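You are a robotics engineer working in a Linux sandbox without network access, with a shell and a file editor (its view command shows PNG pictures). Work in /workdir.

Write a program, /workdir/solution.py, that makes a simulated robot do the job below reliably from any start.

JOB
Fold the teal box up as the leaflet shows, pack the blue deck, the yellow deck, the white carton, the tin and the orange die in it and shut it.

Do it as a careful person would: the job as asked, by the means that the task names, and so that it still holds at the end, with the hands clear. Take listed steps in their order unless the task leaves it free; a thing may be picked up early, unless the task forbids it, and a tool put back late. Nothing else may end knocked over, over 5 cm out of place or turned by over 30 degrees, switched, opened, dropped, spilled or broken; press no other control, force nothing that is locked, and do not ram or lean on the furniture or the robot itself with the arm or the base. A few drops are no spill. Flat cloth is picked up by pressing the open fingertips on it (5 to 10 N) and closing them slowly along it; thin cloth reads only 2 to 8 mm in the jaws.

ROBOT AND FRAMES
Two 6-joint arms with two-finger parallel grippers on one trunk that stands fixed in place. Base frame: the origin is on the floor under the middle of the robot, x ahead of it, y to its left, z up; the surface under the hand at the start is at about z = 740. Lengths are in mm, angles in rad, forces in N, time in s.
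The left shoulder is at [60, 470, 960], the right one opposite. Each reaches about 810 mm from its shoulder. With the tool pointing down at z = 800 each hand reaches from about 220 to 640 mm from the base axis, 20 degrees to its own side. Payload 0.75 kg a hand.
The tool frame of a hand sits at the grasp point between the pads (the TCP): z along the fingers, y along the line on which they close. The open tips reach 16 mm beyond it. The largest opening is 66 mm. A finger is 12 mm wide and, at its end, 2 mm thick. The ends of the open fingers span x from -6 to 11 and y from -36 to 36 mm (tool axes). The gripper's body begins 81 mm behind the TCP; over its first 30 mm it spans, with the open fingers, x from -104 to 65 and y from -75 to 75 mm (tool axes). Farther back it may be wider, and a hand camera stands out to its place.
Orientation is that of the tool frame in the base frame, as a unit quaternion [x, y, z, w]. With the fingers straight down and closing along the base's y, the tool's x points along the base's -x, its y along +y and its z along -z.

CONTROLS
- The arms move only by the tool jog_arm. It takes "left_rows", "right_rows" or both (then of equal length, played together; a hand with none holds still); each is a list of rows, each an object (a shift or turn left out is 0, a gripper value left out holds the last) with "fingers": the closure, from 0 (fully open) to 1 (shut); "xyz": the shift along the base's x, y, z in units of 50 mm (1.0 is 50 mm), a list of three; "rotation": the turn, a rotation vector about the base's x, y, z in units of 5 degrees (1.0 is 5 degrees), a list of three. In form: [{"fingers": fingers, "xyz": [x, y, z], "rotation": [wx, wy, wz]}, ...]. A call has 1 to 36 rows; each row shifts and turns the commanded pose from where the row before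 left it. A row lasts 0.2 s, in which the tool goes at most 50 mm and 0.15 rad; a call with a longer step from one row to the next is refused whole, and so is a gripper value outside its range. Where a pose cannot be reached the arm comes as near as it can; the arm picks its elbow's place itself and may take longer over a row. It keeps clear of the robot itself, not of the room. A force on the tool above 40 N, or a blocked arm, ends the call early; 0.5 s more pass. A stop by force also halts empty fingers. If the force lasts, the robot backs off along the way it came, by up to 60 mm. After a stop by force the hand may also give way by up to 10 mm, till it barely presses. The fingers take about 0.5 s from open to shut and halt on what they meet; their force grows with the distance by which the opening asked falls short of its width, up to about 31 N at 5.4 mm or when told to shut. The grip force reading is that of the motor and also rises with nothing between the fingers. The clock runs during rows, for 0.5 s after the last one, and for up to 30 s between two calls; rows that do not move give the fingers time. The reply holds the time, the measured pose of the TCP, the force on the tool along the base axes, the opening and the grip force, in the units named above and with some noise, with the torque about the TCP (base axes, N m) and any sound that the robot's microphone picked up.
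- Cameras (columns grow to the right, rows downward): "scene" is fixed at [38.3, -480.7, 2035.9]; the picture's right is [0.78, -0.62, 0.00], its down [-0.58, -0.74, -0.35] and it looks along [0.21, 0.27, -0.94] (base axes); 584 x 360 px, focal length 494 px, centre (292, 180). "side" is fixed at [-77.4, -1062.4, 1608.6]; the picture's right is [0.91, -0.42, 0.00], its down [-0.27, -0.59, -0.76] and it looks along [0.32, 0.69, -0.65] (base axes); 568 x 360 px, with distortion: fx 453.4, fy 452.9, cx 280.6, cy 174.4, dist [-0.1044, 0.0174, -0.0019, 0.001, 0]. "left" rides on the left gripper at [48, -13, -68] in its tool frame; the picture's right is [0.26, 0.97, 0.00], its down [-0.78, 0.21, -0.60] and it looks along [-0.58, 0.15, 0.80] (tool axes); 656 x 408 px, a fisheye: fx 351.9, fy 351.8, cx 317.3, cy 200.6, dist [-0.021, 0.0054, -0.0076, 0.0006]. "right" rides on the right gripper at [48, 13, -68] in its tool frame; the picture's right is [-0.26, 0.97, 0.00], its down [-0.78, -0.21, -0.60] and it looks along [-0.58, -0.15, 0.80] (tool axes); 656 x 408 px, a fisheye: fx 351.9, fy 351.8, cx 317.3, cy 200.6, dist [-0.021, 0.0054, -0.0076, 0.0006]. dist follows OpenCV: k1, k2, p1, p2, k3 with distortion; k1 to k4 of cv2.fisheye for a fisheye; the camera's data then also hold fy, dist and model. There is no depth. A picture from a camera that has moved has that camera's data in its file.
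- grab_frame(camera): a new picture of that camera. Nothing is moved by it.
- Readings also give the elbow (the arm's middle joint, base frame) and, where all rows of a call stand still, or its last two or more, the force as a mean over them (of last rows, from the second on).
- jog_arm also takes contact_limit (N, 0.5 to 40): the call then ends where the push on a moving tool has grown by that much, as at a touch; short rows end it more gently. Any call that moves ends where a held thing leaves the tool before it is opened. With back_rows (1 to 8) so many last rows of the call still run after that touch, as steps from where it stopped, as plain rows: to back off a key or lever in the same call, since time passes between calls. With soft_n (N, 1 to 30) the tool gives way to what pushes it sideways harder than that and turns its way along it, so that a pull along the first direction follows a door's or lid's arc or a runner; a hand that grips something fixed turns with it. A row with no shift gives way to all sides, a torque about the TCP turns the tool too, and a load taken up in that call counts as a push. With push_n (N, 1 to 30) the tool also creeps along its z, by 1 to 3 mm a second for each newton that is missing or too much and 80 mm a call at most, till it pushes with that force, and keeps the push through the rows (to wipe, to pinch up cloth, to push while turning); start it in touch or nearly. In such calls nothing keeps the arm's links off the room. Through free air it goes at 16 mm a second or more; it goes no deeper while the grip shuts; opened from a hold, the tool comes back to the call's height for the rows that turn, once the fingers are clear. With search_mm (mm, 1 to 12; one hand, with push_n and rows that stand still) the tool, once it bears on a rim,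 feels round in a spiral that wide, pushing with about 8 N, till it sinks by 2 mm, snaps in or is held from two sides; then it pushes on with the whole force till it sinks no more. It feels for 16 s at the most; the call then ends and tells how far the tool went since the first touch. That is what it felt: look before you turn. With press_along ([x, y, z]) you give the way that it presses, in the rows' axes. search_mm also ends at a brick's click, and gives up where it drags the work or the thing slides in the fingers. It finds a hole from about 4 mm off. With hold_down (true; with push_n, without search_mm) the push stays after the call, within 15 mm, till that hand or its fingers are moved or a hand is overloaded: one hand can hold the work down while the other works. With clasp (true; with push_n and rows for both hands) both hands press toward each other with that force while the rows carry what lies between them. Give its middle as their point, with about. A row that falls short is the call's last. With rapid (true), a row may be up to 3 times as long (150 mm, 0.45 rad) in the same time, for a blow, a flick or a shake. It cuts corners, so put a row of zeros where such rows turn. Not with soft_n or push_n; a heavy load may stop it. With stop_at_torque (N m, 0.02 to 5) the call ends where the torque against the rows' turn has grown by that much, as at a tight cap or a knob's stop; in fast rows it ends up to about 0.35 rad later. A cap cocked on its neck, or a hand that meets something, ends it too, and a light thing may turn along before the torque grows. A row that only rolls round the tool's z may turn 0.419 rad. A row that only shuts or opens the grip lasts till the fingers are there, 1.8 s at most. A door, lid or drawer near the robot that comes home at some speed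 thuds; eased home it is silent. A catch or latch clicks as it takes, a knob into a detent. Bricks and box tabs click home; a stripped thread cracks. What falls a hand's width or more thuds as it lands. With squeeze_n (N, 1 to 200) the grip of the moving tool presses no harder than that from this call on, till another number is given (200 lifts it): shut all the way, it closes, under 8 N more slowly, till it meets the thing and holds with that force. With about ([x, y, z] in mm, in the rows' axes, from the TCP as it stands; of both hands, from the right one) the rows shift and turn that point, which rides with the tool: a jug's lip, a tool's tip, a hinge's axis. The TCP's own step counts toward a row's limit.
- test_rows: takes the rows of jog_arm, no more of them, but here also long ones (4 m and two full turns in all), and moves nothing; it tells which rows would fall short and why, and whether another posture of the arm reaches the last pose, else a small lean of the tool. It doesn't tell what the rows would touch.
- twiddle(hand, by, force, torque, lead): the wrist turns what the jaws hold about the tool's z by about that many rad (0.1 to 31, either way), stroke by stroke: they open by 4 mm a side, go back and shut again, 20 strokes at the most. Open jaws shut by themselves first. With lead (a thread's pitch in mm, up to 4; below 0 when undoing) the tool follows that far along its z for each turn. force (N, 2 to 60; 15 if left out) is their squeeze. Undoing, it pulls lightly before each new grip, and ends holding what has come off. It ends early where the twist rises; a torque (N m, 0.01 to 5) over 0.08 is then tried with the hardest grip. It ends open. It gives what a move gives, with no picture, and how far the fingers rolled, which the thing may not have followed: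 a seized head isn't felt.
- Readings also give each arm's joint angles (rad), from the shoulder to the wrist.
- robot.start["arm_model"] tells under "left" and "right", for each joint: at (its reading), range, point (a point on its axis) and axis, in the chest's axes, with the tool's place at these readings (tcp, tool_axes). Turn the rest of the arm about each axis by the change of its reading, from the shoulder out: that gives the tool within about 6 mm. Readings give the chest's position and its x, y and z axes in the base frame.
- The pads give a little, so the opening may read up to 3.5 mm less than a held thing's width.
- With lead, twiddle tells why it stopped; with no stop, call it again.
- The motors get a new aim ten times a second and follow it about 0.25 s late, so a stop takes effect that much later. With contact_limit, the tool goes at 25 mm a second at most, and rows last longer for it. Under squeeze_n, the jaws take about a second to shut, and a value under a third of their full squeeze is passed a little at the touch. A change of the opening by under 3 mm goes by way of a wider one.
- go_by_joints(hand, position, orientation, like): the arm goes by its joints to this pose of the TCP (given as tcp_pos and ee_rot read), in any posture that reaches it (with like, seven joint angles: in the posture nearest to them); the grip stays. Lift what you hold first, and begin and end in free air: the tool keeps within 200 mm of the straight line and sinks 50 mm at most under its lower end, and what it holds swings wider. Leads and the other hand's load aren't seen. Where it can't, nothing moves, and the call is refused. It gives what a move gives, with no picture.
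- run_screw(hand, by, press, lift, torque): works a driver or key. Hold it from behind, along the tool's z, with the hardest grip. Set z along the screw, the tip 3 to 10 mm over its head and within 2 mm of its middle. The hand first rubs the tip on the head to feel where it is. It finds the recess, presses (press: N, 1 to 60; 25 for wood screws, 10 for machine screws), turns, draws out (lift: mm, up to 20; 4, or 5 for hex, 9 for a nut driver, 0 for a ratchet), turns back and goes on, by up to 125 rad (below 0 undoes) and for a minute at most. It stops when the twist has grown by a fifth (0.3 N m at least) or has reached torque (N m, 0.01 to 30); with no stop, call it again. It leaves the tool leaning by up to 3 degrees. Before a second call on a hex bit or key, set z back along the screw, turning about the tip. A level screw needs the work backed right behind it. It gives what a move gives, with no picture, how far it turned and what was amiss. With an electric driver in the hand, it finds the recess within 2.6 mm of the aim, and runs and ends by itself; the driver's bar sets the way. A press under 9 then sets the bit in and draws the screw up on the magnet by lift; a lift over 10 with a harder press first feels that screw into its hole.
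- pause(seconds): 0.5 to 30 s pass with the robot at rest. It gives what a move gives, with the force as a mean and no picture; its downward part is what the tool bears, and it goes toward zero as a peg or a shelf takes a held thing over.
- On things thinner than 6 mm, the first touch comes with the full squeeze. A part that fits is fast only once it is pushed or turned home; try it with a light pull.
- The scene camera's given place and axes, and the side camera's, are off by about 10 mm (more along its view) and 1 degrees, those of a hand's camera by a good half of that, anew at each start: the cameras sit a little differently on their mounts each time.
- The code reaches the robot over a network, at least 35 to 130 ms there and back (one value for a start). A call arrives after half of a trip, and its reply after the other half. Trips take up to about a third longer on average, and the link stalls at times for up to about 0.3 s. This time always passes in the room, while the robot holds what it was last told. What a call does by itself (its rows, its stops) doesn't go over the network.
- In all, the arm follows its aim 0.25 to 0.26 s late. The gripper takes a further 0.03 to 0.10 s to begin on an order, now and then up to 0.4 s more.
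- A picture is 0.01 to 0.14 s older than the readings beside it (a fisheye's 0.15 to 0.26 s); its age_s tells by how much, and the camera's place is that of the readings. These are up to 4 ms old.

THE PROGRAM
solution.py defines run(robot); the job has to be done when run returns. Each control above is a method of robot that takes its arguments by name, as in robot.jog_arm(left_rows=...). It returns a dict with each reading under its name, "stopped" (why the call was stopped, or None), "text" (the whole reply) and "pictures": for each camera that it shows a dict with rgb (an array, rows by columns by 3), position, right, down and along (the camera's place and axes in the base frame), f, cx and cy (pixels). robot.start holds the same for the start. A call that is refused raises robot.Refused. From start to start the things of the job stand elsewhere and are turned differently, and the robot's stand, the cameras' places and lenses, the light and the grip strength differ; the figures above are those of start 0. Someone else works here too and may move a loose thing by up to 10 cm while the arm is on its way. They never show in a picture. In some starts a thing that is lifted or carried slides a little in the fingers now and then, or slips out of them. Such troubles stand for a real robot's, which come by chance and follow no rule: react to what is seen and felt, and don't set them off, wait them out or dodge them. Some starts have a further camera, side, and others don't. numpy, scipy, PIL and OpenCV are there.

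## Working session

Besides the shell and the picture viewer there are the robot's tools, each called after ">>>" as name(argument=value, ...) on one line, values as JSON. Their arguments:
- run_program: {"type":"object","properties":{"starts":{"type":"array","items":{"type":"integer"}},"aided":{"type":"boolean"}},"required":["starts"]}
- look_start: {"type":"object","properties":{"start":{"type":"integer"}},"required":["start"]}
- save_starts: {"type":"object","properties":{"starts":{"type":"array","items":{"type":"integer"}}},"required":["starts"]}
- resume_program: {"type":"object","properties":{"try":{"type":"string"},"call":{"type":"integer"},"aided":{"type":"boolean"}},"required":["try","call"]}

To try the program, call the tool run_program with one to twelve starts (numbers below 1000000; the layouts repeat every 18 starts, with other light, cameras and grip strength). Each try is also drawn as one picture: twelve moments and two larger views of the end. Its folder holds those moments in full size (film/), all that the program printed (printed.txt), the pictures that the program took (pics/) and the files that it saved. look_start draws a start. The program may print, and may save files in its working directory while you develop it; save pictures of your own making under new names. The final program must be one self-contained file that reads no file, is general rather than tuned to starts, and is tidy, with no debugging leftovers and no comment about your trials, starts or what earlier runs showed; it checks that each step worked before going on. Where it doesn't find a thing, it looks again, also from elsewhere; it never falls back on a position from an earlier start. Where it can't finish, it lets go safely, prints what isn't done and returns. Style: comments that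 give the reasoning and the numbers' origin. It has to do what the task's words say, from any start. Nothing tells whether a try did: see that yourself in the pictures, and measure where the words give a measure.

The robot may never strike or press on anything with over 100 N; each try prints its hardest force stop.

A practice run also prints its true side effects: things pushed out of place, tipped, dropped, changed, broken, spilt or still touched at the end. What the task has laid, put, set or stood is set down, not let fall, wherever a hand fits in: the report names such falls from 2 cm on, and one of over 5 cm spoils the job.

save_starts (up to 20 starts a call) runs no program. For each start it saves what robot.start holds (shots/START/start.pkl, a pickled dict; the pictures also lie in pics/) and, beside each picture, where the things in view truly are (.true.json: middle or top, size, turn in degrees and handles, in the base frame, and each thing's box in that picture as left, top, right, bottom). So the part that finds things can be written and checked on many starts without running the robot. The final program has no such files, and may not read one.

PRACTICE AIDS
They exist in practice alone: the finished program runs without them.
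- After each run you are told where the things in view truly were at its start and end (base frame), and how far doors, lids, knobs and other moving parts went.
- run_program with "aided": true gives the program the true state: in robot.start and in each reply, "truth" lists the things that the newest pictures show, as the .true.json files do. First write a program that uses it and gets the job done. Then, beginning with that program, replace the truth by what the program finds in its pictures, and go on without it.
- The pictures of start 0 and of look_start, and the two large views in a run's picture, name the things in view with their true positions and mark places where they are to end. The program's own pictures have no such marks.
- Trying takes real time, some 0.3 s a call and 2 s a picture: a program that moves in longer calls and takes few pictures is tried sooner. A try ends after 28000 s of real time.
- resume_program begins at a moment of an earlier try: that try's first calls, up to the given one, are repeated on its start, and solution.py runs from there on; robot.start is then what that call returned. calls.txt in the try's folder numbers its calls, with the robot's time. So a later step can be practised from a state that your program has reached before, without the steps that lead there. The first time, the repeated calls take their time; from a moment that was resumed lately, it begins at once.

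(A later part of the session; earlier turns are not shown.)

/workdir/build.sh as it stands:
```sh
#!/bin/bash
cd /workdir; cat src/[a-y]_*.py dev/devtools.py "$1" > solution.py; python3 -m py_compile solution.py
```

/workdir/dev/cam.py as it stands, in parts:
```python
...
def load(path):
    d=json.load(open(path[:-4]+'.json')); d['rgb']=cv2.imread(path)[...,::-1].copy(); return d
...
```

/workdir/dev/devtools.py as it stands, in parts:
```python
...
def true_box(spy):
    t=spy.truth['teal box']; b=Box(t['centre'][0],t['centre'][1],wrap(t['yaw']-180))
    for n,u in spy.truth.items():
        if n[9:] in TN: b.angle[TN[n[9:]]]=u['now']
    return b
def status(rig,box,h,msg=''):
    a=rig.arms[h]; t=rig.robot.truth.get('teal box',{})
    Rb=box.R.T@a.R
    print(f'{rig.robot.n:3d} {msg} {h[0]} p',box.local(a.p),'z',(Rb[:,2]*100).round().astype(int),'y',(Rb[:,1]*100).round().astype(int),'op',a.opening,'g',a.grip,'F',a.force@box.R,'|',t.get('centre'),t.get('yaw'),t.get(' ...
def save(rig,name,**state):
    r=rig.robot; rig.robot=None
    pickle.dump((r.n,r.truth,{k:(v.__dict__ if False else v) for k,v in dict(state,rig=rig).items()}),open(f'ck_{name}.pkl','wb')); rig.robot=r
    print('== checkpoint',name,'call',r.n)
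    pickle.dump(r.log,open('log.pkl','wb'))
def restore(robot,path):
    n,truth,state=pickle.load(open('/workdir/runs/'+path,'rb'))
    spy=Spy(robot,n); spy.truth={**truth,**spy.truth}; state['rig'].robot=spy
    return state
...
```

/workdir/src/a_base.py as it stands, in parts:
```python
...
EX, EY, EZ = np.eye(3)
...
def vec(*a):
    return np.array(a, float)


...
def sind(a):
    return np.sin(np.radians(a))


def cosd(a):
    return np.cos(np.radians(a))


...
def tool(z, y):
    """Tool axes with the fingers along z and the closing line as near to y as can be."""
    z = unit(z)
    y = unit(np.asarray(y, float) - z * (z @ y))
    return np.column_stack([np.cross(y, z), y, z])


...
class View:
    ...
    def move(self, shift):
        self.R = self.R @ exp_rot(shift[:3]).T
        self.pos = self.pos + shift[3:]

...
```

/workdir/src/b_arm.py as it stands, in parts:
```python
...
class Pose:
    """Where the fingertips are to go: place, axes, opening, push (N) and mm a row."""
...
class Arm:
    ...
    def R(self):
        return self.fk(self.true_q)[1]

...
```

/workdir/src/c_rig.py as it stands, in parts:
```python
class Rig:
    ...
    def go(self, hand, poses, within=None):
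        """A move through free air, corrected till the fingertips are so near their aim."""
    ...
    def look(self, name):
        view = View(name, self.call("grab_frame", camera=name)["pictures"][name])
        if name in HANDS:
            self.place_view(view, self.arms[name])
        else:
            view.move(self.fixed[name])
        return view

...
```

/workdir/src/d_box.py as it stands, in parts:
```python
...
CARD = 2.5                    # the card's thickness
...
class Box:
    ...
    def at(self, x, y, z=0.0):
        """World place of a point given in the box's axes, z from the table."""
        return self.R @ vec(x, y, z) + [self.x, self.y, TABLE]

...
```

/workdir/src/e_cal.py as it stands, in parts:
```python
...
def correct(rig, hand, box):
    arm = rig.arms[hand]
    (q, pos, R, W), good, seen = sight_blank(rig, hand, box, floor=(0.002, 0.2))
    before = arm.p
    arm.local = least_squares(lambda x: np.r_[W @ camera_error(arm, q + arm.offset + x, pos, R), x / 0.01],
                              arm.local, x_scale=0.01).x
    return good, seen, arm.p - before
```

View /workdir/start0/pics/000_side.png

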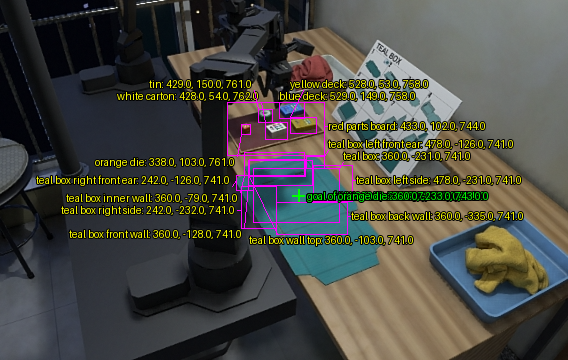

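```bash
cd /workdir && python3 -c "import mujoco" 2>&1 | tail -1; cat > exp/e3.py <<'EOF'

def pinch(box,s,y,xi,op,tilt,push,step=1.0,zi=CARD):
    # inner fingertip at xi on the card, outer one `op` away, raised by tilt
    I=vec(xi,0,zi); c=vec(cosd(tilt),0,sind(tilt)); z=vec(c[2],0,-c[0]); m=I+c*op/2; M=vec(s,1,1)
    return Pose(box.at(s*m[0],y,m[2]),box.R@tool(z*M,c*M*(-s)),op,(0,0,-push),step)
def run(robot):
    S=restore(robot,'006_start2/ck_above.pkl'); rig,box=S['rig'],S['box']; h='right'; a=rig.arms[h]; R=box.R
    prev=pinch(box,-1,30,77.5,66,-2.2,8); rig.move(h,[prev],rest=2); status(rig,box,h,'press')
    for op,sq,t in ((62,0,-2.2),(61,3,-2.2),(61,3,-1),(61,3,0),(61,3,1.5),(60.5,3,3),(60.5,3,6),(60,3,10),(59,3,15),(57,3,22),(54,3,30)):
        P=pinch(box,-1,30,78.5,op,t,10); P.opening=op-sq; rig.move(h,[P],begin=prev,rest=1); prev=P; rig.look(h); status(rig,box,h,f't {t} op {P.opening:.1f}')
    save(rig,'30',box=box)
EOF
./build.sh exp/e3.py
```

```text
(no output)
```

>>> resume_program(try="006_start2", call=13, aided=true)

```text
start 2: the program ran to its end; ended at 37 s after 23 calls; force stops 0; side effects: travel box is still touched; picture: runs/009_start2/film.png
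truly, at the start (base frame, mm): teal box middle [419.0, -180.0, 741.0], turned 177.0 degrees; blue deck middle [484.0, 151.0, 758.0], turned -87.0 degrees; teal box inside top [418.0, -182.0, 743.0], turned 177.0 degrees; yellow deck middle [483.0, 55.0, 758.0], turned -94.0 degrees; white carton middle [383.0, 56.0, 762.0], turned -85.0 degrees; tin middle [384.0, 152.0, 761.0], turned -90.0 degrees; orange die middle [293.0, 104.0, 761.0], turned -76.0 degrees; red parts board middle [388.0, 104.0, 744.0], turned -90.0 degrees; teal box right side middle [301.0, -174.0, 741.0], turned to 0.0 degrees (shut 90.0, open 0.0); teal box inner wall middle [427.0, -28.0, 741.0], turned to 0.0 degrees (shut 90.0, open 0.0); teal box right front ear middle [306.0, -69.0, 741.0], turned to -0.0 degrees (shut 90.0, open 0.0); teal box wall top middle [425.0, -52.0, 741.0], turned to -0.0 degrees (shut 90.0, open 0.0); teal box front wall middle [424.0, -77.0, 741.0], turned to -0.0 degrees (shut 90.0, open 0.0); teal box right back ear middle [295.0, -276.0, 741.0], turned to 0.0 degrees (shut 90.0, open 0.0); teal box back wall middle [413.0, -283.0, 741.0], turned to -0.0 degrees (shut 90.0, open 0.0); teal box left side middle [537.0, -187.0, 741.0], turned to 0.0 degrees (shut 90.0, open 0.0)
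truly, at the end (base frame, mm): teal box middle [419.0, -178.0, 741.0], turned 177.0 degrees; blue deck middle [484.0, 151.0, 758.0], turned -87.0 degrees; teal box inside top [419.0, -179.0, 743.0], turned 177.0 degrees; yellow deck middle [483.0, 55.0, 758.0], turned -94.0 degrees; white carton middle [383.0, 56.0, 762.0], turned -85.0 degrees; tin middle [384.0, 152.0, 761.0], turned -90.0 degrees; orange die middle [293.0, 104.0, 761.0], turned -76.0 degrees; teal box right side middle [301.0, -171.0, 742.0], turned to 0.2 degrees (shut 90.0, open 0.0); teal box right front ear middle [307.0, -66.0, 742.0], turned to 0.0 degrees (shut 90.0, open 0.0); teal box front wall middle [424.0, -75.0, 742.0], turned to 0.0 degrees (shut 90.0, open 0.0); teal box wall top middle [426.0, -50.0, 742.0], turned to -0.0 degrees (shut 90.0, open 0.0); teal box right back ear middle [295.0, -274.0, 742.0], turned to 0.0 degrees (shut 90.0, open 0.0); teal box inner wall middle [427.0, -25.0, 742.0], turned to -0.0 degrees (shut 90.0, open 0.0); teal box back wall middle [413.0, -281.0, 741.0], turned to 0.0 degrees (shut 90.0, open 0.0); teal box left side middle [537.0, -184.0, 742.0], turned to 0.0 degrees (shut 90.0, open 0.0); teal box left front ear middle [542.0, -79.0, 742.0], turned to -0.0 degrees (shut 90.0, open 0.0)
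truly, parts that move: teal box right side turns from 90 (shut) to 0 (open) degrees: 0 at the start, 0 to 7.3 on the way, 0.2 at the end; teal box inner wall turns from 90 (shut) to 0 (open) degrees: 0 at the start, 0 to 0 on the way, -0 at the end; teal box right front ear turns from 90 (shut) to 0 (open) degrees: -0 at the start, -0 to -0 on the way, 0 at the end; teal box wall top turns from 90 (shut) to 0 (open) degrees: -0 at the start, -0 to -0 on the way, -0 at the end; teal box front wall turns from 90 (shut) to 0 (open) degrees: -0 at the start, -0 to -0 on the way, 0 at the end; teal box right back ear turns from 90 (shut) to 0 (open) degrees: 0 at the start, 0 to 0 on the way, 0 at the end; teal box back wall turns from 90 (shut) to 0 (open) degrees: -0 at the start, -0 to 0.1 on the way, 0 at the end; teal box left side turns from 90 (shut) to 0 (open) degrees: 0 at the start, 0 to 0 on the way, 0 at the end
 14 press r p [-111.3   28.3    2.4] z [   3   -1 -100] y [-100    0   -3] op 65.5 g 0.1 F [-2.9 -5.1 17.4] | [419.0, -180.0, 741.0] 177.0 0 {}
 16 t -2.2 op 62.0 r p [-109.3   28.3    2.6] z [   3   -2 -100] y [-100    1   -3] op 61.7 g 0.1 F [-6.4 -7.9 19.5] | [419.0, -180.0, 741.0] 177.0 0 {}
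 18 t -2.2 op 58.0 r p [-108.9   28.8    2.5] z [   3   -1 -100] y [-100    1   -3] op 60.4 g 6.9 F [-5.7 -6.1 16.6] | [419.0, -180.0, 741.0] 177.0 0 {}
 20 t -1 op 58.0 r p [-108.8   28.9    2.9] z [   2   -1 -100] y [-100    0   -2] op 60.4 g 6.9 F [-6.5 -7.7 19.1] | [419.0, -180.0, 741.0] 177.0 0 {'side-1': 1}
 22 t 0 op 58.0 r p [-108.7   28.8    3.8] z [  -1   -1 -100] y [-100    1    1] op 60.4 g 7.0 F [-5.1 -8.2 17.8] | [419.0, -180.0, 741.0] 177.0 0 {'side-1': 3}
 24 t 1.5 op 58.0 r p [-108.5   29.     4.5] z [  -3   -1 -100] y [-100    1    3] op 59.9 g 6.9 F [-4.9 -7.9 19.1] | [419.0, -180.0, 741.0] 177.0 0 {'side-1': 5}
 26 t 3 op 57.5 r p [-108.2   29.4    5.2] z [  -5   -1 -100] y [-100    1    5] op 59.8 g 6.7 F [-5.9 -7.8 18. ] | [419.0, -179.0, 741.0] 177.0 0 {'side-1': 7}
 28 t 6 op 57.5 r p [-106.5   29.5    6.6] z [-10   0 -99] y [-99   1  10] op 56.9 g 0.0 F [-4.5 -6.3 14.2] | [419.0, -179.0, 741.0] 177.0 0 {}
 30 t 10 op 57.0 r p [-106.2   29.6    8.8] z [-18   0 -98] y [-98   0  18] op 56.7 g 0.0 F [-3.8 -5.1 13.6] | [419.0, -179.0, 741.0] 177.0 0 {}
 32 t 15 op 56.0 r p [-105.1   29.6   11.2] z [-26  -1 -97] y [-97   0  26] op 55.1 g 0.0 F [-3.4 -5.4 11.6] | [419.0, -179.0, 741.0] 177.0 0 {}
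 34 t 22 op 54.0 r p [-103.6   29.7   14.3] z [-38   0 -93] y [-93  -1  38] op 53.0 g 0.1 F [-3.8 -3.5  9.8] | [419.0, -178.0, 741.0] 177.0 0 {}
 36 t 30 op 51.0 r p [-100.4   30.4   16.9] z [-50   0 -87] y [-87  -1  50] op 50.0 g 0.2 F [-5.4 -5.4 11.9] | [419.0, -178.0, 741.0] 177.0 0 {}
== checkpoint 30 call 36
```

```bash
cd /workdir && python3 - <<'EOF'
import json
for t in json.load(open('shots/2/pics/000_side.true.json'))['things']:
    if t['name'].startswith('teal box') and ('right' in t['name'] or t['name'] in('teal box','teal box inner wall','teal box lid')): print(t)
EOF
cat > exp/e3.py <<'EOF'

def pinch(box,s,y,xi,op,tilt,push,step=1.0,zi=CARD):
    # inner fingertip at xi on the card, outer one `op` away, raised by tilt
    I=vec(xi,0,zi); c=vec(cosd(tilt),0,sind(tilt)); z=vec(c[2],0,-c[0]); m=I+c*op/2; M=vec(s,1,1)
    return Pose(box.at(s*m[0],y,m[2]),box.R@tool(z*M,c*M*(-s)),op,(0,0,-push),step)
def run(robot):
    S=restore(robot,'006_start2/ck_above.pkl'); rig,box=S['rig'],S['box']; h='right'; a=rig.arms[h]; R=box.R
    prev=pinch(box,-1,30,77.5,66,-2.2,12); rig.move(h,[prev],rest=2); status(rig,box,h,'press')
    P=pinch(box,-1,30,78.5,61,-2.2,13); P.opening=0
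    rig.move(h,[P],begin=prev,rest=3,squeeze_n=14); prev=P; rig.look(h); status(rig,box,h,'squeeze')
    save(rig,'sq',box=box)
    for ths in ((5,10,20),(30,),(45,),(60,)):
        Ps=[]
        for th in ths:
            d=vec(18+43*cosd(th),43*sind(th)-2); P=pinch(box,-1,30,78.5,np.linalg.norm(d),np.degrees(np.arctan2(d[1],d[0])),13,step=4); P.opening=0; Ps.append(P)
        rig.move(h,Ps,begin=prev,rest=0); prev=P; rig.look(h); status(rig,box,h,f'th {th}')
    save(rig,'60',box=box)
EOF
./build.sh exp/e3.py
```

```text
{'name': 'teal box', 'centre': [419.0, -180.0, 741.0], 'size': [193.0, 163.0, 3.0], 'yaw': 177.0, 'tilt': 0, 'foot_top_z': [740.0, 743.0], 'box': [279, 177, 341, 221]}
{'name': 'teal box right side', 'centre': [301.0, -174.0, 741.0], 'moves': 'turns', 'axis': [0.05, 1.0, 0.0], 'pivot': [322.0, -175.0, 741.0], 'now': 0.0, 'shut_open': [90.0, 0.0], 'box': [273, 202, 312, 227]}
{'name': 'teal box inner wall', 'centre': [427.0, -28.0, 741.0], 'handles': [[427.0, -15.0, 741.0]], 'moves': 'turns', 'axis': [1.0, -0.05, 0.0], 'pivot': [426.0, -49.0, 741.0], 'now': 0.0, 'shut_open': [90.0, 0.0], 'box': [263, 169, 298, 196]}
{'name': 'teal box right front ear', 'centre': [306.0, -69.0, 741.0], 'handles': [[312.0, -48.0, 741.0]], 'moves': 'turns', 'axis': [1.0, -0.05, 0.0], 'pivot': [304.0, -96.0, 741.0], 'now': -0.0, 'shut_open': [90.0, 0.0], 'box': [264, 196, 279, 207]}
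{'name': 'teal box right back ear', 'centre': [295.0, -276.0, 741.0], 'handles': [[299.0, -295.0, 741.0]], 'moves': 'turns', 'axis': [-1.0, 0.05, 0.0], 'pivot': [296.0, -252.0, 741.0], 'now': 0.0, 'shut_open': [90.0, 0.0], 'box': [306, 221, 320, 231]}
```

>>> resume_program(try="006_start2", call=13, aided=true)

```text
start 2: the program ran to its end; ended at 27 s after 11 calls; force stops 0; side effects: none; picture: runs/010_start2/film.png
truly, at the start (base frame, mm): teal box middle [419.0, -180.0, 741.0], turned 177.0 degrees; blue deck middle [484.0, 151.0, 758.0], turned -87.0 degrees; teal box inside top [418.0, -182.0, 743.0], turned 177.0 degrees; yellow deck middle [483.0, 55.0, 758.0], turned -94.0 degrees; white carton middle [383.0, 56.0, 762.0], turned -85.0 degrees; tin middle [384.0, 152.0, 761.0], turned -90.0 degrees; orange die middle [293.0, 104.0, 761.0], turned -76.0 degrees; red parts board middle [388.0, 104.0, 744.0], turned -90.0 degrees; teal box right side middle [301.0, -174.0, 741.0], turned to 0.0 degrees (shut 90.0, open 0.0); teal box inner wall middle [427.0, -28.0, 741.0], turned to 0.0 degrees (shut 90.0, open 0.0); teal box right front ear middle [306.0, -69.0, 741.0], turned to -0.0 degrees (shut 90.0, open 0.0); teal box wall top middle [425.0, -52.0, 741.0], turned to -0.0 degrees (shut 90.0, open 0.0); teal box front wall middle [424.0, -77.0, 741.0], turned to -0.0 degrees (shut 90.0, open 0.0); teal box right back ear middle [295.0, -276.0, 741.0], turned to 0.0 degrees (shut 90.0, open 0.0); teal box back wall middle [413.0, -283.0, 741.0], turned to -0.0 degrees (shut 90.0, open 0.0); teal box left side middle [537.0, -187.0, 741.0], turned to 0.0 degrees (shut 90.0, open 0.0)
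truly, at the end (base frame, mm): teal box middle [406.0, -175.0, 742.0], turned 179.0 degrees; blue deck middle [484.0, 151.0, 758.0], turned -87.0 degrees; teal box inside top [406.0, -177.0, 743.0], turned 179.0 degrees; yellow deck middle [483.0, 55.0, 758.0], turned -94.0 degrees; white carton middle [383.0, 56.0, 762.0], turned -85.0 degrees; tin middle [384.0, 152.0, 761.0], turned -90.0 degrees; orange die middle [293.0, 104.0, 761.0], turned -76.0 degrees; teal box right side middle [288.0, -173.0, 742.0], turned to 0.1 degrees (shut 90.0, open 0.0); teal box right front ear middle [290.0, -68.0, 742.0], turned to 0.1 degrees (shut 90.0, open 0.0); teal box front wall middle [408.0, -72.0, 742.0], turned to 0.0 degrees (shut 90.0, open 0.0); teal box wall top middle [408.0, -47.0, 742.0], turned to -0.0 degrees (shut 90.0, open 0.0); teal box inner wall middle [409.0, -23.0, 742.0], turned to -0.0 degrees (shut 90.0, open 0.0); teal box right back ear middle [286.0, -276.0, 742.0], turned to 0.1 degrees (shut 90.0, open 0.0); teal box back wall middle [404.0, -279.0, 742.0], turned to -0.0 degrees (shut 90.0, open 0.0); teal box left side middle [524.0, -178.0, 742.0], turned to 0.0 degrees (shut 90.0, open 0.0); teal box left front ear middle [526.0, -73.0, 742.0], turned to 0.1 degrees (shut 90.0, open 0.0)
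truly, parts that move: teal box right side turns from 90 (shut) to 0 (open) degrees: 0 at the start, 0 to 0.5 on the way, 0.1 at the end; teal box inner wall turns from 90 (shut) to 0 (open) degrees: 0 at the start, 0 to 0 on the way, -0 at the end; teal box right front ear turns from 90 (shut) to 0 (open) degrees: -0 at the start, -0 to 0.1 on the way, 0.1 at the end; teal box wall top turns from 90 (shut) to 0 (open) degrees: -0 at the start, -0 to -0 on the way, -0 at the end; teal box front wall turns from 90 (shut) to 0 (open) degrees: -0 at the start, -0 to -0 on the way, 0 at the end; teal box right back ear turns from 90 (shut) to 0 (open) degrees: 0 at the start, 0 to 0.1 on the way, 0.1 at the end; teal box back wall turns from 90 (shut) to 0 (open) degrees: -0 at the start, -0 to -0 on the way, -0 at the end; teal box left side turns from 90 (shut) to 0 (open) degrees: 0 at the start, 0 to 0 on the way, 0 at the end
 14 press r p [-111.6   27.4    2.4] z [   3   -2 -100] y [-100    0   -3] op 65.4 g 0.1 F [-3.8 -6.  20. ] | [419.0, -180.0, 741.0] 177.0 0 {}
 16 squeeze r p [-109.3   27.6    2.7] z [   4   -2 -100] y [-100    0   -4] op 59.7 g 12.4 F [-6.4 -7.5 21.2] | [418.0, -180.0, 741.0] 177.0 0 {'side-1': 0}
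== checkpoint sq call 16
 18 th 20 r p [-101.4   29.5    8.2] z [-21   0 -98] y [-98   0  21] op 41.3 g 0.1 F [-0.7 -3.5 13.2] | [417.0, -178.0, 741.0] 177.0 0 {}
 20 th 30 r p [-103.    28.3    4.5] z [-34   0 -94] y [-94   0  34] op 0.0 g 1.5 F [-0.1 -1.1  1.3] | [406.0, -175.0, 742.0] 179.0 0 {}
 22 th 45 r p [-101.3   29.     9.9] z [-50  -1 -86] y [-86  -1  50] op 0.0 g 1.7 F [-2.6 -2.3  1. ] | [406.0, -175.0, 742.0] 179.0 0 {}
 24 th 60 r p [-95.3  29.   13.1] z [-66   0 -75] y [-75  -1  66] op 0.0 g 1.2 F [-3.8 -2.3  1.7] | [406.0, -175.0, 742.0] 179.0 0 {}
== checkpoint 60 call 24
```

```bash
cd /workdir && cat > exp/e3.py <<'EOF'

def pinch(box,s,y,xi,op,tilt,push,step=1.0,zi=CARD):
    # inner fingertip at xi on the card, outer one `op` away, raised by tilt
    I=vec(xi,0,zi); c=vec(cosd(tilt),0,sind(tilt)); z=vec(c[2],0,-c[0]); m=I+c*op/2; M=vec(s,1,1)
    return Pose(box.at(s*m[0],y,m[2]),box.R@tool(z*M,c*M*(-s)),op,(0,0,-push),step)
def run(robot):
    S=restore(robot,'006_start2/ck_above.pkl'); rig,box=S['rig'],S['box']; h='right'; a=rig.arms[h]; R=box.R
    first=True
    for sq,step,push in ((4,1,8),(4,3,8),(7,1,8),(7,3,8),(2,2,6)):
        print('---',sq,step,push)
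        if not first:
            P=pinch(box,-1,30,77.5,66,-2.2,0,step=10,zi=12); rig.go(h,[P]); rig.look(h); box=true_box(rig.robot); correct(rig,h,box)
            rig.go(h,[pinch(box,-1,30,77.5,66,-2.2,0,step=10,zi=10)],within=1.5)
        first=False
        prev=pinch(box,-1,30,77.5,66,-2.2,push,step=3); rig.move(h,[prev],rest=1)
        P=pinch(box,-1,30,78.5,61,-2.2,push); P.opening=0
        rig.move(h,[P],begin=prev,rest=3,squeeze_n=sq); prev=P; status(rig,box,h,'squeeze')
        Ps=[]
        for th in (5,10,16):
            d=vec(18+43*cosd(th),43*sind(th)-2); P=pinch(box,-1,30,78.5,np.linalg.norm(d),np.degrees(np.arctan2(d[1],d[0])),push,step=step); P.opening=0; Ps.append(P)
        rig.move(h,Ps,begin=prev,rest=0); prev=P; rig.look(h); status(rig,box,h,f'th {th}')
        if a.opening>50 and a.grip>1:
            save(rig,f'up{sq}_{step}',box=box)
        P=Pose(a.p+EZ*8,a.R,66,step=10); rig.move(h,[P],squeeze_n=200)
EOF
./build.sh exp/e3.py
```

```text
(no output)
```

>>> resume_program(try="006_start2", call=13, aided=true)

```text
start 2: the program ran to its end; ended at 74 s after 50 calls; force stops 0; side effects: none; picture: runs/011_start2/film.png
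truly, at the start (base frame, mm): teal box middle [419.0, -180.0, 741.0], turned 177.0 degrees; blue deck middle [484.0, 151.0, 758.0], turned -87.0 degrees; teal box inside top [418.0, -182.0, 743.0], turned 177.0 degrees; yellow deck middle [483.0, 55.0, 758.0], turned -94.0 degrees; white carton middle [383.0, 56.0, 762.0], turned -85.0 degrees; tin middle [384.0, 152.0, 761.0], turned -90.0 degrees; orange die middle [293.0, 104.0, 761.0], turned -76.0 degrees; red parts board middle [388.0, 104.0, 744.0], turned -90.0 degrees; teal box right side middle [301.0, -174.0, 741.0], turned to 0.0 degrees (shut 90.0, open 0.0); teal box inner wall middle [427.0, -28.0, 741.0], turned to 0.0 degrees (shut 90.0, open 0.0); teal box right front ear middle [306.0, -69.0, 741.0], turned to -0.0 degrees (shut 90.0, open 0.0); teal box wall top middle [425.0, -52.0, 741.0], turned to -0.0 degrees (shut 90.0, open 0.0); teal box front wall middle [424.0, -77.0, 741.0], turned to -0.0 degrees (shut 90.0, open 0.0); teal box right back ear middle [295.0, -276.0, 741.0], turned to 0.0 degrees (shut 90.0, open 0.0); teal box back wall middle [413.0, -283.0, 741.0], turned to -0.0 degrees (shut 90.0, open 0.0); teal box left side middle [537.0, -187.0, 741.0], turned to 0.0 degrees (shut 90.0, open 0.0)
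truly, at the end (base frame, mm): teal box middle [435.0, -171.0, 741.0], turned 178.0 degrees; blue deck middle [484.0, 154.0, 758.0], turned -88.0 degrees; teal box inside top [435.0, -173.0, 743.0], turned 178.0 degrees; yellow deck middle [483.0, 58.0, 758.0], turned -95.0 degrees; white carton middle [383.0, 59.0, 762.0], turned -86.0 degrees; tin middle [384.0, 155.0, 761.0], turned -91.0 degrees; orange die middle [294.0, 107.0, 761.0], turned -76.0 degrees; teal box right side middle [317.0, -166.0, 742.0], turned to 0.9 degrees (shut 90.0, open 0.0); teal box right front ear middle [321.0, -61.0, 742.0], turned to 0.0 degrees (shut 90.0, open 0.0); teal box front wall middle [439.0, -68.0, 742.0], turned to 0.4 degrees (shut 90.0, open 0.0); teal box right back ear middle [313.0, -269.0, 742.0], turned to 0.5 degrees (shut 90.0, open 0.0); teal box wall top middle [440.0, -43.0, 742.0], turned to 0.2 degrees (shut 90.0, open 0.0); teal box inner wall middle [441.0, -19.0, 742.0], turned to 0.1 degrees (shut 90.0, open 0.0); teal box back wall middle [431.0, -274.0, 742.0], turned to 0.0 degrees (shut 90.0, open 0.0); teal box left side middle [553.0, -176.0, 742.0], turned to 0.1 degrees (shut 90.0, open 0.0); teal box right lid wing middle [318.0, -371.0, 742.0], turned to 0.0 degrees (shut 90.0, open 0.0)
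truly, parts that move: teal box right side turns from 90 (shut) to 0 (open) degrees: 0 at the start, 0 to 0.9 on the way, 0.9 at the end; teal box inner wall turns from 90 (shut) to 0 (open) degrees: 0 at the start, 0 to 0.1 on the way, 0.1 at the end; teal box right front ear turns from 90 (shut) to 0 (open) degrees: -0 at the start, -0 to -0 on the way, 0 at the end; teal box wall top turns from 90 (shut) to 0 (open) degrees: -0 at the start, -0 to 0.2 on the way, 0.2 at the end; teal box front wall turns from 90 (shut) to 0 (open) degrees: -0 at the start, -0 to 0.4 on the way, 0.4 at the end; teal box right back ear turns from 90 (shut) to 0 (open) degrees: 0 at the start, 0 to 0.5 on the way, 0.5 at the end; teal box back wall turns from 90 (shut) to 0 (open) degrees: -0 at the start, -0 to -0 on the way, 0 at the end; teal box left side turns from 90 (shut) to 0 (open) degrees: 0 at the start, 0 to 0.1 on the way, 0.1 at the end
--- 4 1 8
 15 squeeze r p [-109.2   28.7    2.6] z [   4   -2 -100] y [-100    0   -4] op 59.8 g 2.4 F [-6.2 -6.8 17.5] | [419.0, -180.0, 741.0] 177.0 0 {}
 17 th 16 r p [-102.6   30.5    7.5] z [-16   0 -99] y [-99   0  16] op 44.8 g 0.1 F [-1.2 -3.6  7. ] | [418.0, -178.0, 741.0] 177.0 0 {}
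--- 4 3 8
 26 squeeze r p [-108.9   28.9    2.2] z [   4   -1 -100] y [-100    0   -4] op 62.4 g 5.6 F [-2.3 -1.5  7.3] | [423.0, -176.0, 741.0] 177.0 0 {}
 28 th 16 r p [-104.2   29.4    7.5] z [-16   1 -99] y [-99   0  16] op 44.7 g 0.2 F [-0.6 -1.3  4.2] | [420.0, -175.0, 741.0] 177.0 0 {}
--- 7 1 8
 36 squeeze r p [-107.9   28.6    2.9] z [   4    0 -100] y [-100    1   -4] op 62.9 g 7.1 F [-4.1 -4.3 12.4] | [426.0, -174.0, 741.0] 177.0 0 {'back ear-1': 0}
 38 th 16 r p [-101.6   28.4    8.3] z [-16   1 -99] y [-99   0  16] op 41.6 g 0.1 F [-0.1 -0.7  3.4] | [423.0, -173.0, 741.0] 178.0 0 {'back ear-1': 0}
--- 7 3 8
 46 squeeze r p [-109.6   30.4    3. ] z [   3    0 -100] y [-100    0   -3] op 61.6 g 7.2 F [-4.2 -2.1 12.3] | [428.0, -173.0, 742.0] 178.0 0 {'back ear-1': 0}
 48 th 16 r p [-104.4   30.1    8.3] z [-16   1 -99] y [-99  -1  16] op 45.9 g 0.7 F [-0.4 -0.7  5.3] | [426.0, -172.0, 741.0] 178.0 0 {'back ear-1': 0}
--- 2 2 6
 60 squeeze r p [-110.1   28.5    2.4] z [   4   -1 -100] y [-100    1   -4] op 60.1 g 2.1 F [-4.1 -3.6  7.4] | [431.0, -172.0, 741.0] 178.0 0 {'back ear-1': 0}
 62 th 16 r p [-106.2   29.6    7.8] z [-17   0 -99] y [-99   0  17] op 41.5 g 0.1 F [-0.  -2.3  2.9] | [428.0, -172.0, 741.0] 178.0 0 {'side-1': 1, 'back ear-1': 0}
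```

```bash
cd /workdir && ls runs/009_start2/pics runs/010_start2/pics | tr '\n' ' '; python3 - <<'EOF'
import cv2,glob,numpy as np
fs=sorted(glob.glob('runs/009_start2/pics/*right.png'))[1:8]+sorted(glob.glob('runs/010_start2/pics/*right.png'))[1:3]
ims=[]
for f in fs:
    im=cv2.rotate(cv2.imread(f),cv2.ROTATE_180); im=(255*(im/255.)**0.6).astype(np.uint8)
    ims.append(im)
cv2.imwrite('/tmp/b.png',ims[1])
print(fs)
EOF
```

```text
runs/009_start2/pics: 021_right.json 021_right.png 023_right.json 023_right.png 025_right.json 025_right.png 027_right.json 027_right.png 029_right.json 029_right.png 032_right.json 032_right.png 034_right.json 034_right.png 036_right.json 036_right.png 038_right.json 038_right.png 041_right.json 041_right.png 043_right.json 043_right.png  runs/010_start2/pics: 021_right.json 021_right.png 023_right.json 023_right.png 025_right.json 025_right.png 027_right.json 027_right.png 030_right.json 030_right.png ['runs/009_start2/pics/023_right.png', 'runs/009_start2/pics/025_right.png', 'runs/009_start2/pics/027_right.png', 'runs/009_start2/pics/029_right.png', 'runs/009_start2/pics/032_right.png', 'runs/009_start2/pics/034_right.png', 'runs/009_start2/pics/036_right.png', 'runs/010_start2/pics/023_right.png', 'runs/010_start2/pics/025_right.png']
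```

View /tmp/b.png

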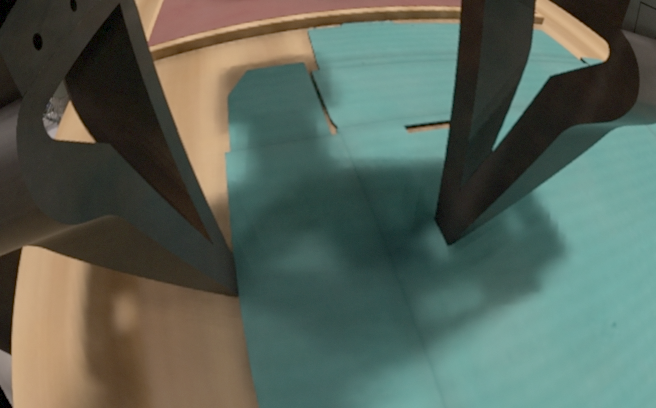

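```bash
cd /workdir && python3 - <<'EOF'
import cv2,glob,numpy as np
fs=sorted(glob.glob('runs/009_start2/pics/*right.png'))[0:7]+sorted(glob.glob('runs/010_start2/pics/*right.png'))[0:1]
ims=[]
for f in fs:
    im=cv2.rotate(cv2.imread(f),cv2.ROTATE_180); im=(255*(im/255.)**0.5).astype(np.uint8)
    c=cv2.resize(im[225:325,195:275],None,fx=4,fy=4,interpolation=cv2.INTER_CUBIC); cv2.putText(c,f[5:8]+f[-14:-10],(4,18),0,.6,(0,255,255),2); ims.append(c)
cv2.imwrite('/tmp/b.png',np.vstack([np.hstack(ims[:4]),np.hstack(ims[4:])]))
EOF
```

```text
(no output)
```

View /tmp/b.png

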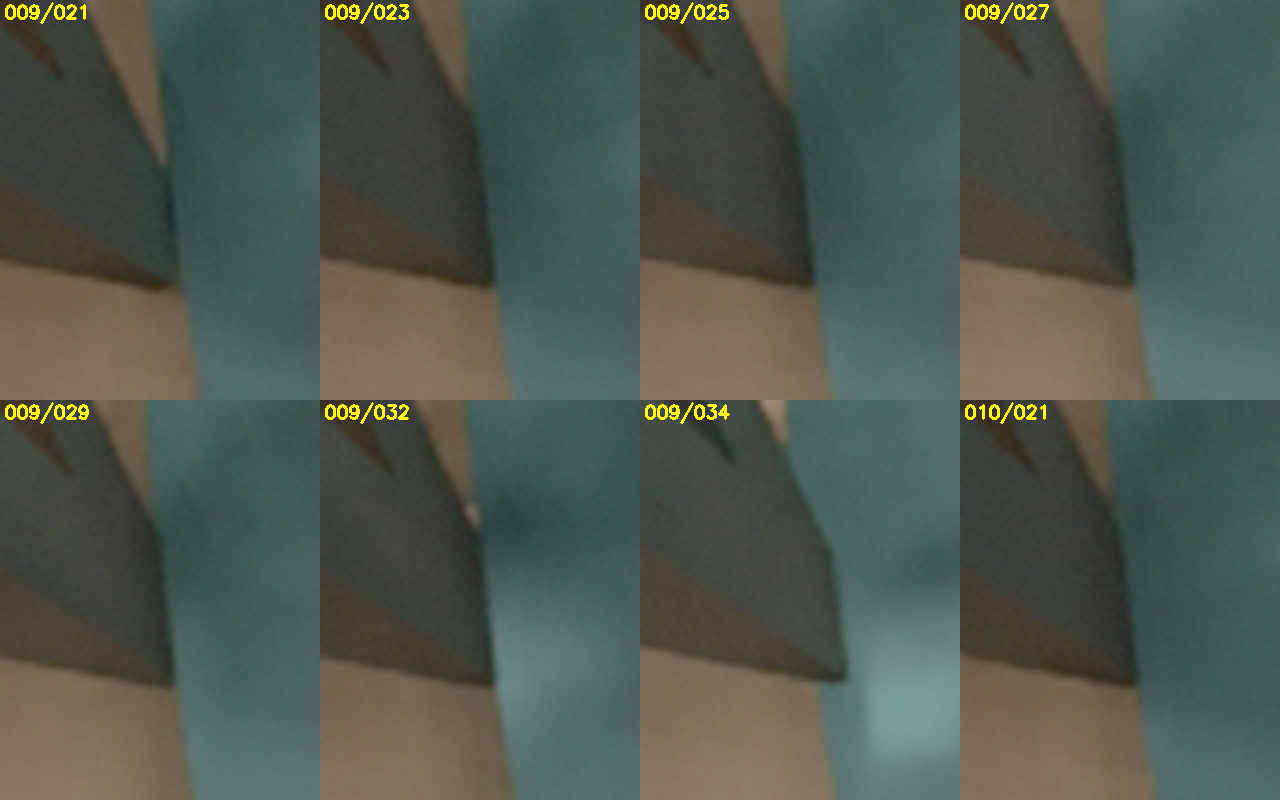

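```bash
cd /workdir && cat > exp/e3.py <<'EOF'

def pinch(box,s,y,xi,op,tilt,push,step=1.0,zi=CARD):
    # inner fingertip at xi on the card, outer one `op` away, raised by tilt
    I=vec(xi,0,zi); c=vec(cosd(tilt),0,sind(tilt)); z=vec(c[2],0,-c[0]); m=I+c*op/2; M=vec(s,1,1)
    return Pose(box.at(s*m[0],y,m[2]),box.R@tool(z*M,c*M*(-s)),op,(0,0,-push),step)
def run(robot):
    S=restore(robot,'006_start2/ck_above.pkl'); rig,box=S['rig'],S['box']; h='right'; a=rig.arms[h]; R=box.R
    first=True
    for sq,dt,n,push in ((2.5,1,12,10),(2.5,4,3,10),(4,2,6,14)):
        print('---',sq,dt,push)
        if not first:
            P=pinch(box,-1,30,77.5,66,-2.2,0,step=10,zi=12); rig.go(h,[P]); rig.look(h); box=true_box(rig.robot); correct(rig,h,box)
            rig.go(h,[pinch(box,-1,30,77.5,66,-2.2,0,step=10,zi=10)],within=1.5)
        first=False
        prev=pinch(box,-1,30,77.5,66,-2.2,push,step=3); rig.move(h,[prev],rest=1)
        P=pinch(box,-1,30,78.5,61,-2.2,push,step=5); P.opening=57
        rig.move(h,[P],begin=prev,rest=3); prev=P; status(rig,box,h,'squeeze'); op=a.opening; a.opening_asked=op-sq
        for i in range(1,n+1):
            t=-2.2+dt*i
            P=pinch(box,-1,30,78.5,61,t,push,step=1); P.opening=op-sq
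            rig.move(h,[P],begin=prev,rest=0); prev=P
            if i%3==0: rig.look(h)
            status(rig,box,h,f't {t:.1f}')
            if a.grip<1: break
        else: save(rig,f'up{sq}_{dt}',box=box)
        P=Pose(a.p+EZ*8,a.R,None,step=10); rig.move(h,[P])
EOF
./build.sh exp/e3.py
```

```text
(no output)
```

>>> resume_program(try="006_start2", call=13, aided=true)

```text
start 2: the program ran to its end; ended at 51 s after 39 calls; force stops 0; side effects: none; picture: runs/012_start2/film.png
truly, at the start (base frame, mm): teal box middle [419.0, -180.0, 741.0], turned 177.0 degrees; blue deck middle [484.0, 151.0, 758.0], turned -87.0 degrees; teal box inside top [418.0, -182.0, 743.0], turned 177.0 degrees; yellow deck middle [483.0, 55.0, 758.0], turned -94.0 degrees; white carton middle [383.0, 56.0, 762.0], turned -85.0 degrees; tin middle [384.0, 152.0, 761.0], turned -90.0 degrees; orange die middle [293.0, 104.0, 761.0], turned -76.0 degrees; red parts board middle [388.0, 104.0, 744.0], turned -90.0 degrees; teal box right side middle [301.0, -174.0, 741.0], turned to 0.0 degrees (shut 90.0, open 0.0); teal box inner wall middle [427.0, -28.0, 741.0], turned to 0.0 degrees (shut 90.0, open 0.0); teal box right front ear middle [306.0, -69.0, 741.0], turned to -0.0 degrees (shut 90.0, open 0.0); teal box wall top middle [425.0, -52.0, 741.0], turned to -0.0 degrees (shut 90.0, open 0.0); teal box front wall middle [424.0, -77.0, 741.0], turned to -0.0 degrees (shut 90.0, open 0.0); teal box right back ear middle [295.0, -276.0, 741.0], turned to 0.0 degrees (shut 90.0, open 0.0); teal box back wall middle [413.0, -283.0, 741.0], turned to -0.0 degrees (shut 90.0, open 0.0); teal box left side middle [537.0, -187.0, 741.0], turned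 to 0.0 degrees (shut 90.0, open 0.0)
truly, at the end (base frame, mm): teal box middle [418.0, -176.0, 741.0], turned 177.0 degrees; blue deck middle [484.0, 151.0, 758.0], turned -87.0 degrees; teal box inside top [418.0, -178.0, 743.0], turned 177.0 degrees; yellow deck middle [483.0, 55.0, 758.0], turned -94.0 degrees; white carton middle [383.0, 56.0, 762.0], turned -85.0 degrees; tin middle [384.0, 152.0, 761.0], turned -90.0 degrees; orange die middle [293.0, 104.0, 761.0], turned -76.0 degrees; teal box right side middle [300.0, -170.0, 742.0], turned to 0.0 degrees (shut 90.0, open 0.0); teal box right front ear middle [306.0, -65.0, 742.0], turned to 0.1 degrees (shut 90.0, open 0.0); teal box front wall middle [424.0, -73.0, 742.0], turned to 0.0 degrees (shut 90.0, open 0.0); teal box wall top middle [425.0, -48.0, 742.0], turned to -0.0 degrees (shut 90.0, open 0.0); teal box right back ear middle [295.0, -272.0, 742.0], turned to 0.2 degrees (shut 90.0, open 0.0); teal box inner wall middle [426.0, -24.0, 742.0], turned to -0.0 degrees (shut 90.0, open 0.0); teal box back wall middle [413.0, -279.0, 742.0], turned to 0.0 degrees (shut 90.0, open 0.0); teal box left side middle [536.0, -182.0, 742.0], turned to 0.0 degrees (shut 90.0, open 0.0); teal box left front ear middle [541.0, -77.0, 742.0], turned to 0.0 degrees (shut 90.0, open 0.0)
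truly, parts that move: teal box right side turns from 90 (shut) to 0 (open) degrees: 0 at the start, 0 to 11.4 on the way, 0 at the end; teal box inner wall turns from 90 (shut) to 0 (open) degrees: 0 at the start, 0 to 0 on the way, -0 at the end; teal box right front ear turns from 90 (shut) to 0 (open) degrees: -0 at the start, -0 to 0.1 on the way, 0.1 at the end; teal box wall top turns from 90 (shut) to 0 (open) degrees: -0 at the start, -0 to -0 on the way, -0 at the end; teal box front wall turns from 90 (shut) to 0 (open) degrees: -0 at the start, -0 to -0 on the way, 0 at the end; teal box right back ear turns from 90 (shut) to 0 (open) degrees: 0 at the start, 0 to 0.2 on the way, 0.2 at the end; teal box back wall turns from 90 (shut) to 0 (open) degrees: -0 at the start, -0 to 0.1 on the way, 0 at the end; teal box left side turns from 90 (shut) to 0 (open) degrees: 0 at the start, 0 to 0 on the way, 0 at the end
 -1 -100] y [-100    1    0] op 59.4 g 5.5 F [-6.5 -6.1 18.1] | [419.0, -180.0, 741.0] 177.0 0 {}
 19 t 0.8 r p [-109.1   29.2    4.1] z [  -1   -1 -100] y [-100    1    1] op 59.4 g 5.6 F [-6.4 -8.5 17.5] | [419.0, -179.0, 741.0] 177.0 0 {'side-1': 4}
 20 t 1.8 r p [-108.9   29.6    4.8] z [  -4   -1 -100] y [-100    1    4] op 59.7 g 5.5 F [-5.8 -8.7 17.6] | [419.0, -179.0, 741.0] 177.0 0 {'side-1': 4}
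 21 t 2.8 r p [-108.9   29.6    5.3] z [  -5   -1 -100] y [-100    0    5] op 59.7 g 5.6 F [-5.1 -6.2 16.4] | [419.0, -179.0, 741.0] 177.0 0 {'side-1': 4}
 23 t 3.8 r p [-109.    29.7    5.7] z [  -7   -1 -100] y [-100    0    7] op 59.4 g 5.1 F [-5.9 -7.3 16.5] | [419.0, -179.0, 741.0] 177.0 0 {'side-1': 9}
 24 t 4.8 r p [-108.8   29.7    6.3] z [  -9   -1 -100] y [-100    0    9] op 59.3 g 5.4 F [-6.4 -8.5 17.2] | [419.0, -179.0, 741.0] 177.0 0 {'side-1': 9}
 25 t 5.8 r p [-107.5   29.6    6.6] z [-10   0 -99] y [-99   0  10] op 56.2 g 0.1 F [-4.8 -6.4 15.7] | [419.0, -179.0, 741.0] 177.0 0 {'side-1': 9}
--- 2.5 4 10
 32 squeeze r p [-109.3   29.8    2.2] z [   3   -1 -100] y [-100    0   -3] op 60.2 g 7.6 F [-6.1 -5.7 16.4] | [419.0, -179.0, 741.0] 177.0 0 {}
 33 t 1.8 r p [-109.4   29.9    4.1] z [  -3   -1 -100] y [-100    0    3] op 60.3 g 6.7 F [-4.1 -4.5 13.7] | [419.0, -179.0, 741.0] 177.0 0 {}
 34 t 5.8 r p [-109.2   29.8    6.3] z [-10  -1 -99] y [-99   0  10] op 60.1 g 7.0 F [-5.6 -5.6 13.7] | [419.0, -179.0, 741.0] 177.0 0 {}
 36 t 9.8 r p [-107.3   30.8    8.1] z [-16   1 -99] y [-99   0  16] op 57.5 g 0.1 F [-1.  -1.8  8.2] | [419.0, -176.0, 741.0] 177.0 0 {}
--- 4 2 14
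 45 squeeze r p [-110.5   28.8    2. ] z [   3   -1 -100] y [-100    0   -3] op 60.2 g 7.2 F [-5.  -5.3 19.9] | [419.0, -176.0, 741.0] 177.0 0 {}
 46 t -0.2 r p [-110.6   28.9    2.9] z [   0    0 -100] y [-100    0    0] op 60.1 g 7.5 F [-4.9 -5.3 18.3] | [419.0, -176.0, 741.0] 177.0 0 {}
 47 t 1.8 r p [-110.6   29.2    4.3] z [  -4    0 -100] y [-100    0    4] op 59.9 g 6.7 F [-5.3 -5.7 18.7] | [419.0, -176.0, 741.0] 177.0 0 {}
 49 t 3.8 r p [-110.4   29.1    5.1] z [  -7    0 -100] y [-100    0    7] op 60.2 g 7.1 F [-3.1 -4.8 16.2] | [418.0, -176.0, 741.0] 177.0 0 {'side-1': 9}
 50 t 5.8 r p [-110.2   29.     6.2] z [-10   0 -99] y [-99   0  10] op 60.0 g 6.2 F [-3.4 -4.3 17.6] | [418.0, -176.0, 741.0] 177.0 0 {'side-1': 9}
 51 t 7.8 r p [-108.5   29.     6.8] z [-13   0 -99] y [-99   0  13] op 56.7 g 0.1 F [-3.6 -4.5 14.8] | [418.0, -176.0, 741.0] 177.0 0 {'side-1': 9}
```

```bash
cd /workdir && cat > exp/e3.py <<'EOF'

def pinch(box,s,y,xi,op,tilt,push,step=1.0,zi=CARD):
    # inner fingertip at xi on the card, outer one `op` away, raised by tilt
    I=vec(xi,0,zi); c=vec(cosd(tilt),0,sind(tilt)); z=vec(c[2],0,-c[0]); m=I+c*op/2; M=vec(s,1,1)
    return Pose(box.at(s*m[0],y,m[2]),box.R@tool(z*M,c*M*(-s)),op,(0,0,-push),step)
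def run(robot):
    S=restore(robot,'006_start2/ck_above.pkl'); rig,box=S['rig'],S['box']; h='right'; a=rig.arms[h]; R=box.R
    first=True
    for ask,dt,n,push in ((53,3,7,16),(50,3,7,20)):
        print('---',ask,dt,push)
        if not first:
            P=pinch(box,-1,30,77.5,66,-2.2,0,step=10,zi=12); rig.go(h,[P]); rig.look(h); box=true_box(rig.robot); correct(rig,h,box)
            rig.go(h,[pinch(box,-1,30,77.5,66,-2.2,0,step=10,zi=10)],within=1.5)
        first=False
        prev=pinch(box,-1,30,77.5,66,-2.2,push,step=3); rig.move(h,[prev],rest=1)
        P=pinch(box,-1,30,78.5,61,-2.2,push,step=5); P.opening=ask
        rig.move(h,[P],begin=prev,rest=3); prev=P; status(rig,box,h,'squeeze')
        for i in range(1,n+1):
            t=-2.2+dt*i
            P=pinch(box,-1,30,78.5,60,t,push,step=1); P.opening=ask
            rig.move(h,[P],begin=prev,rest=0); prev=P
            if i>=2: rig.look(h)
            status(rig,box,h,f't {t:.1f}')
            if a.grip<1: break
        else: save(rig,f'up{ask}_{dt}',box=box); return
        P=Pose(a.p+EZ*8,a.R,None,step=10); rig.move(h,[P])
EOF
./build.sh exp/e3.py
```

```text
(no output)
```

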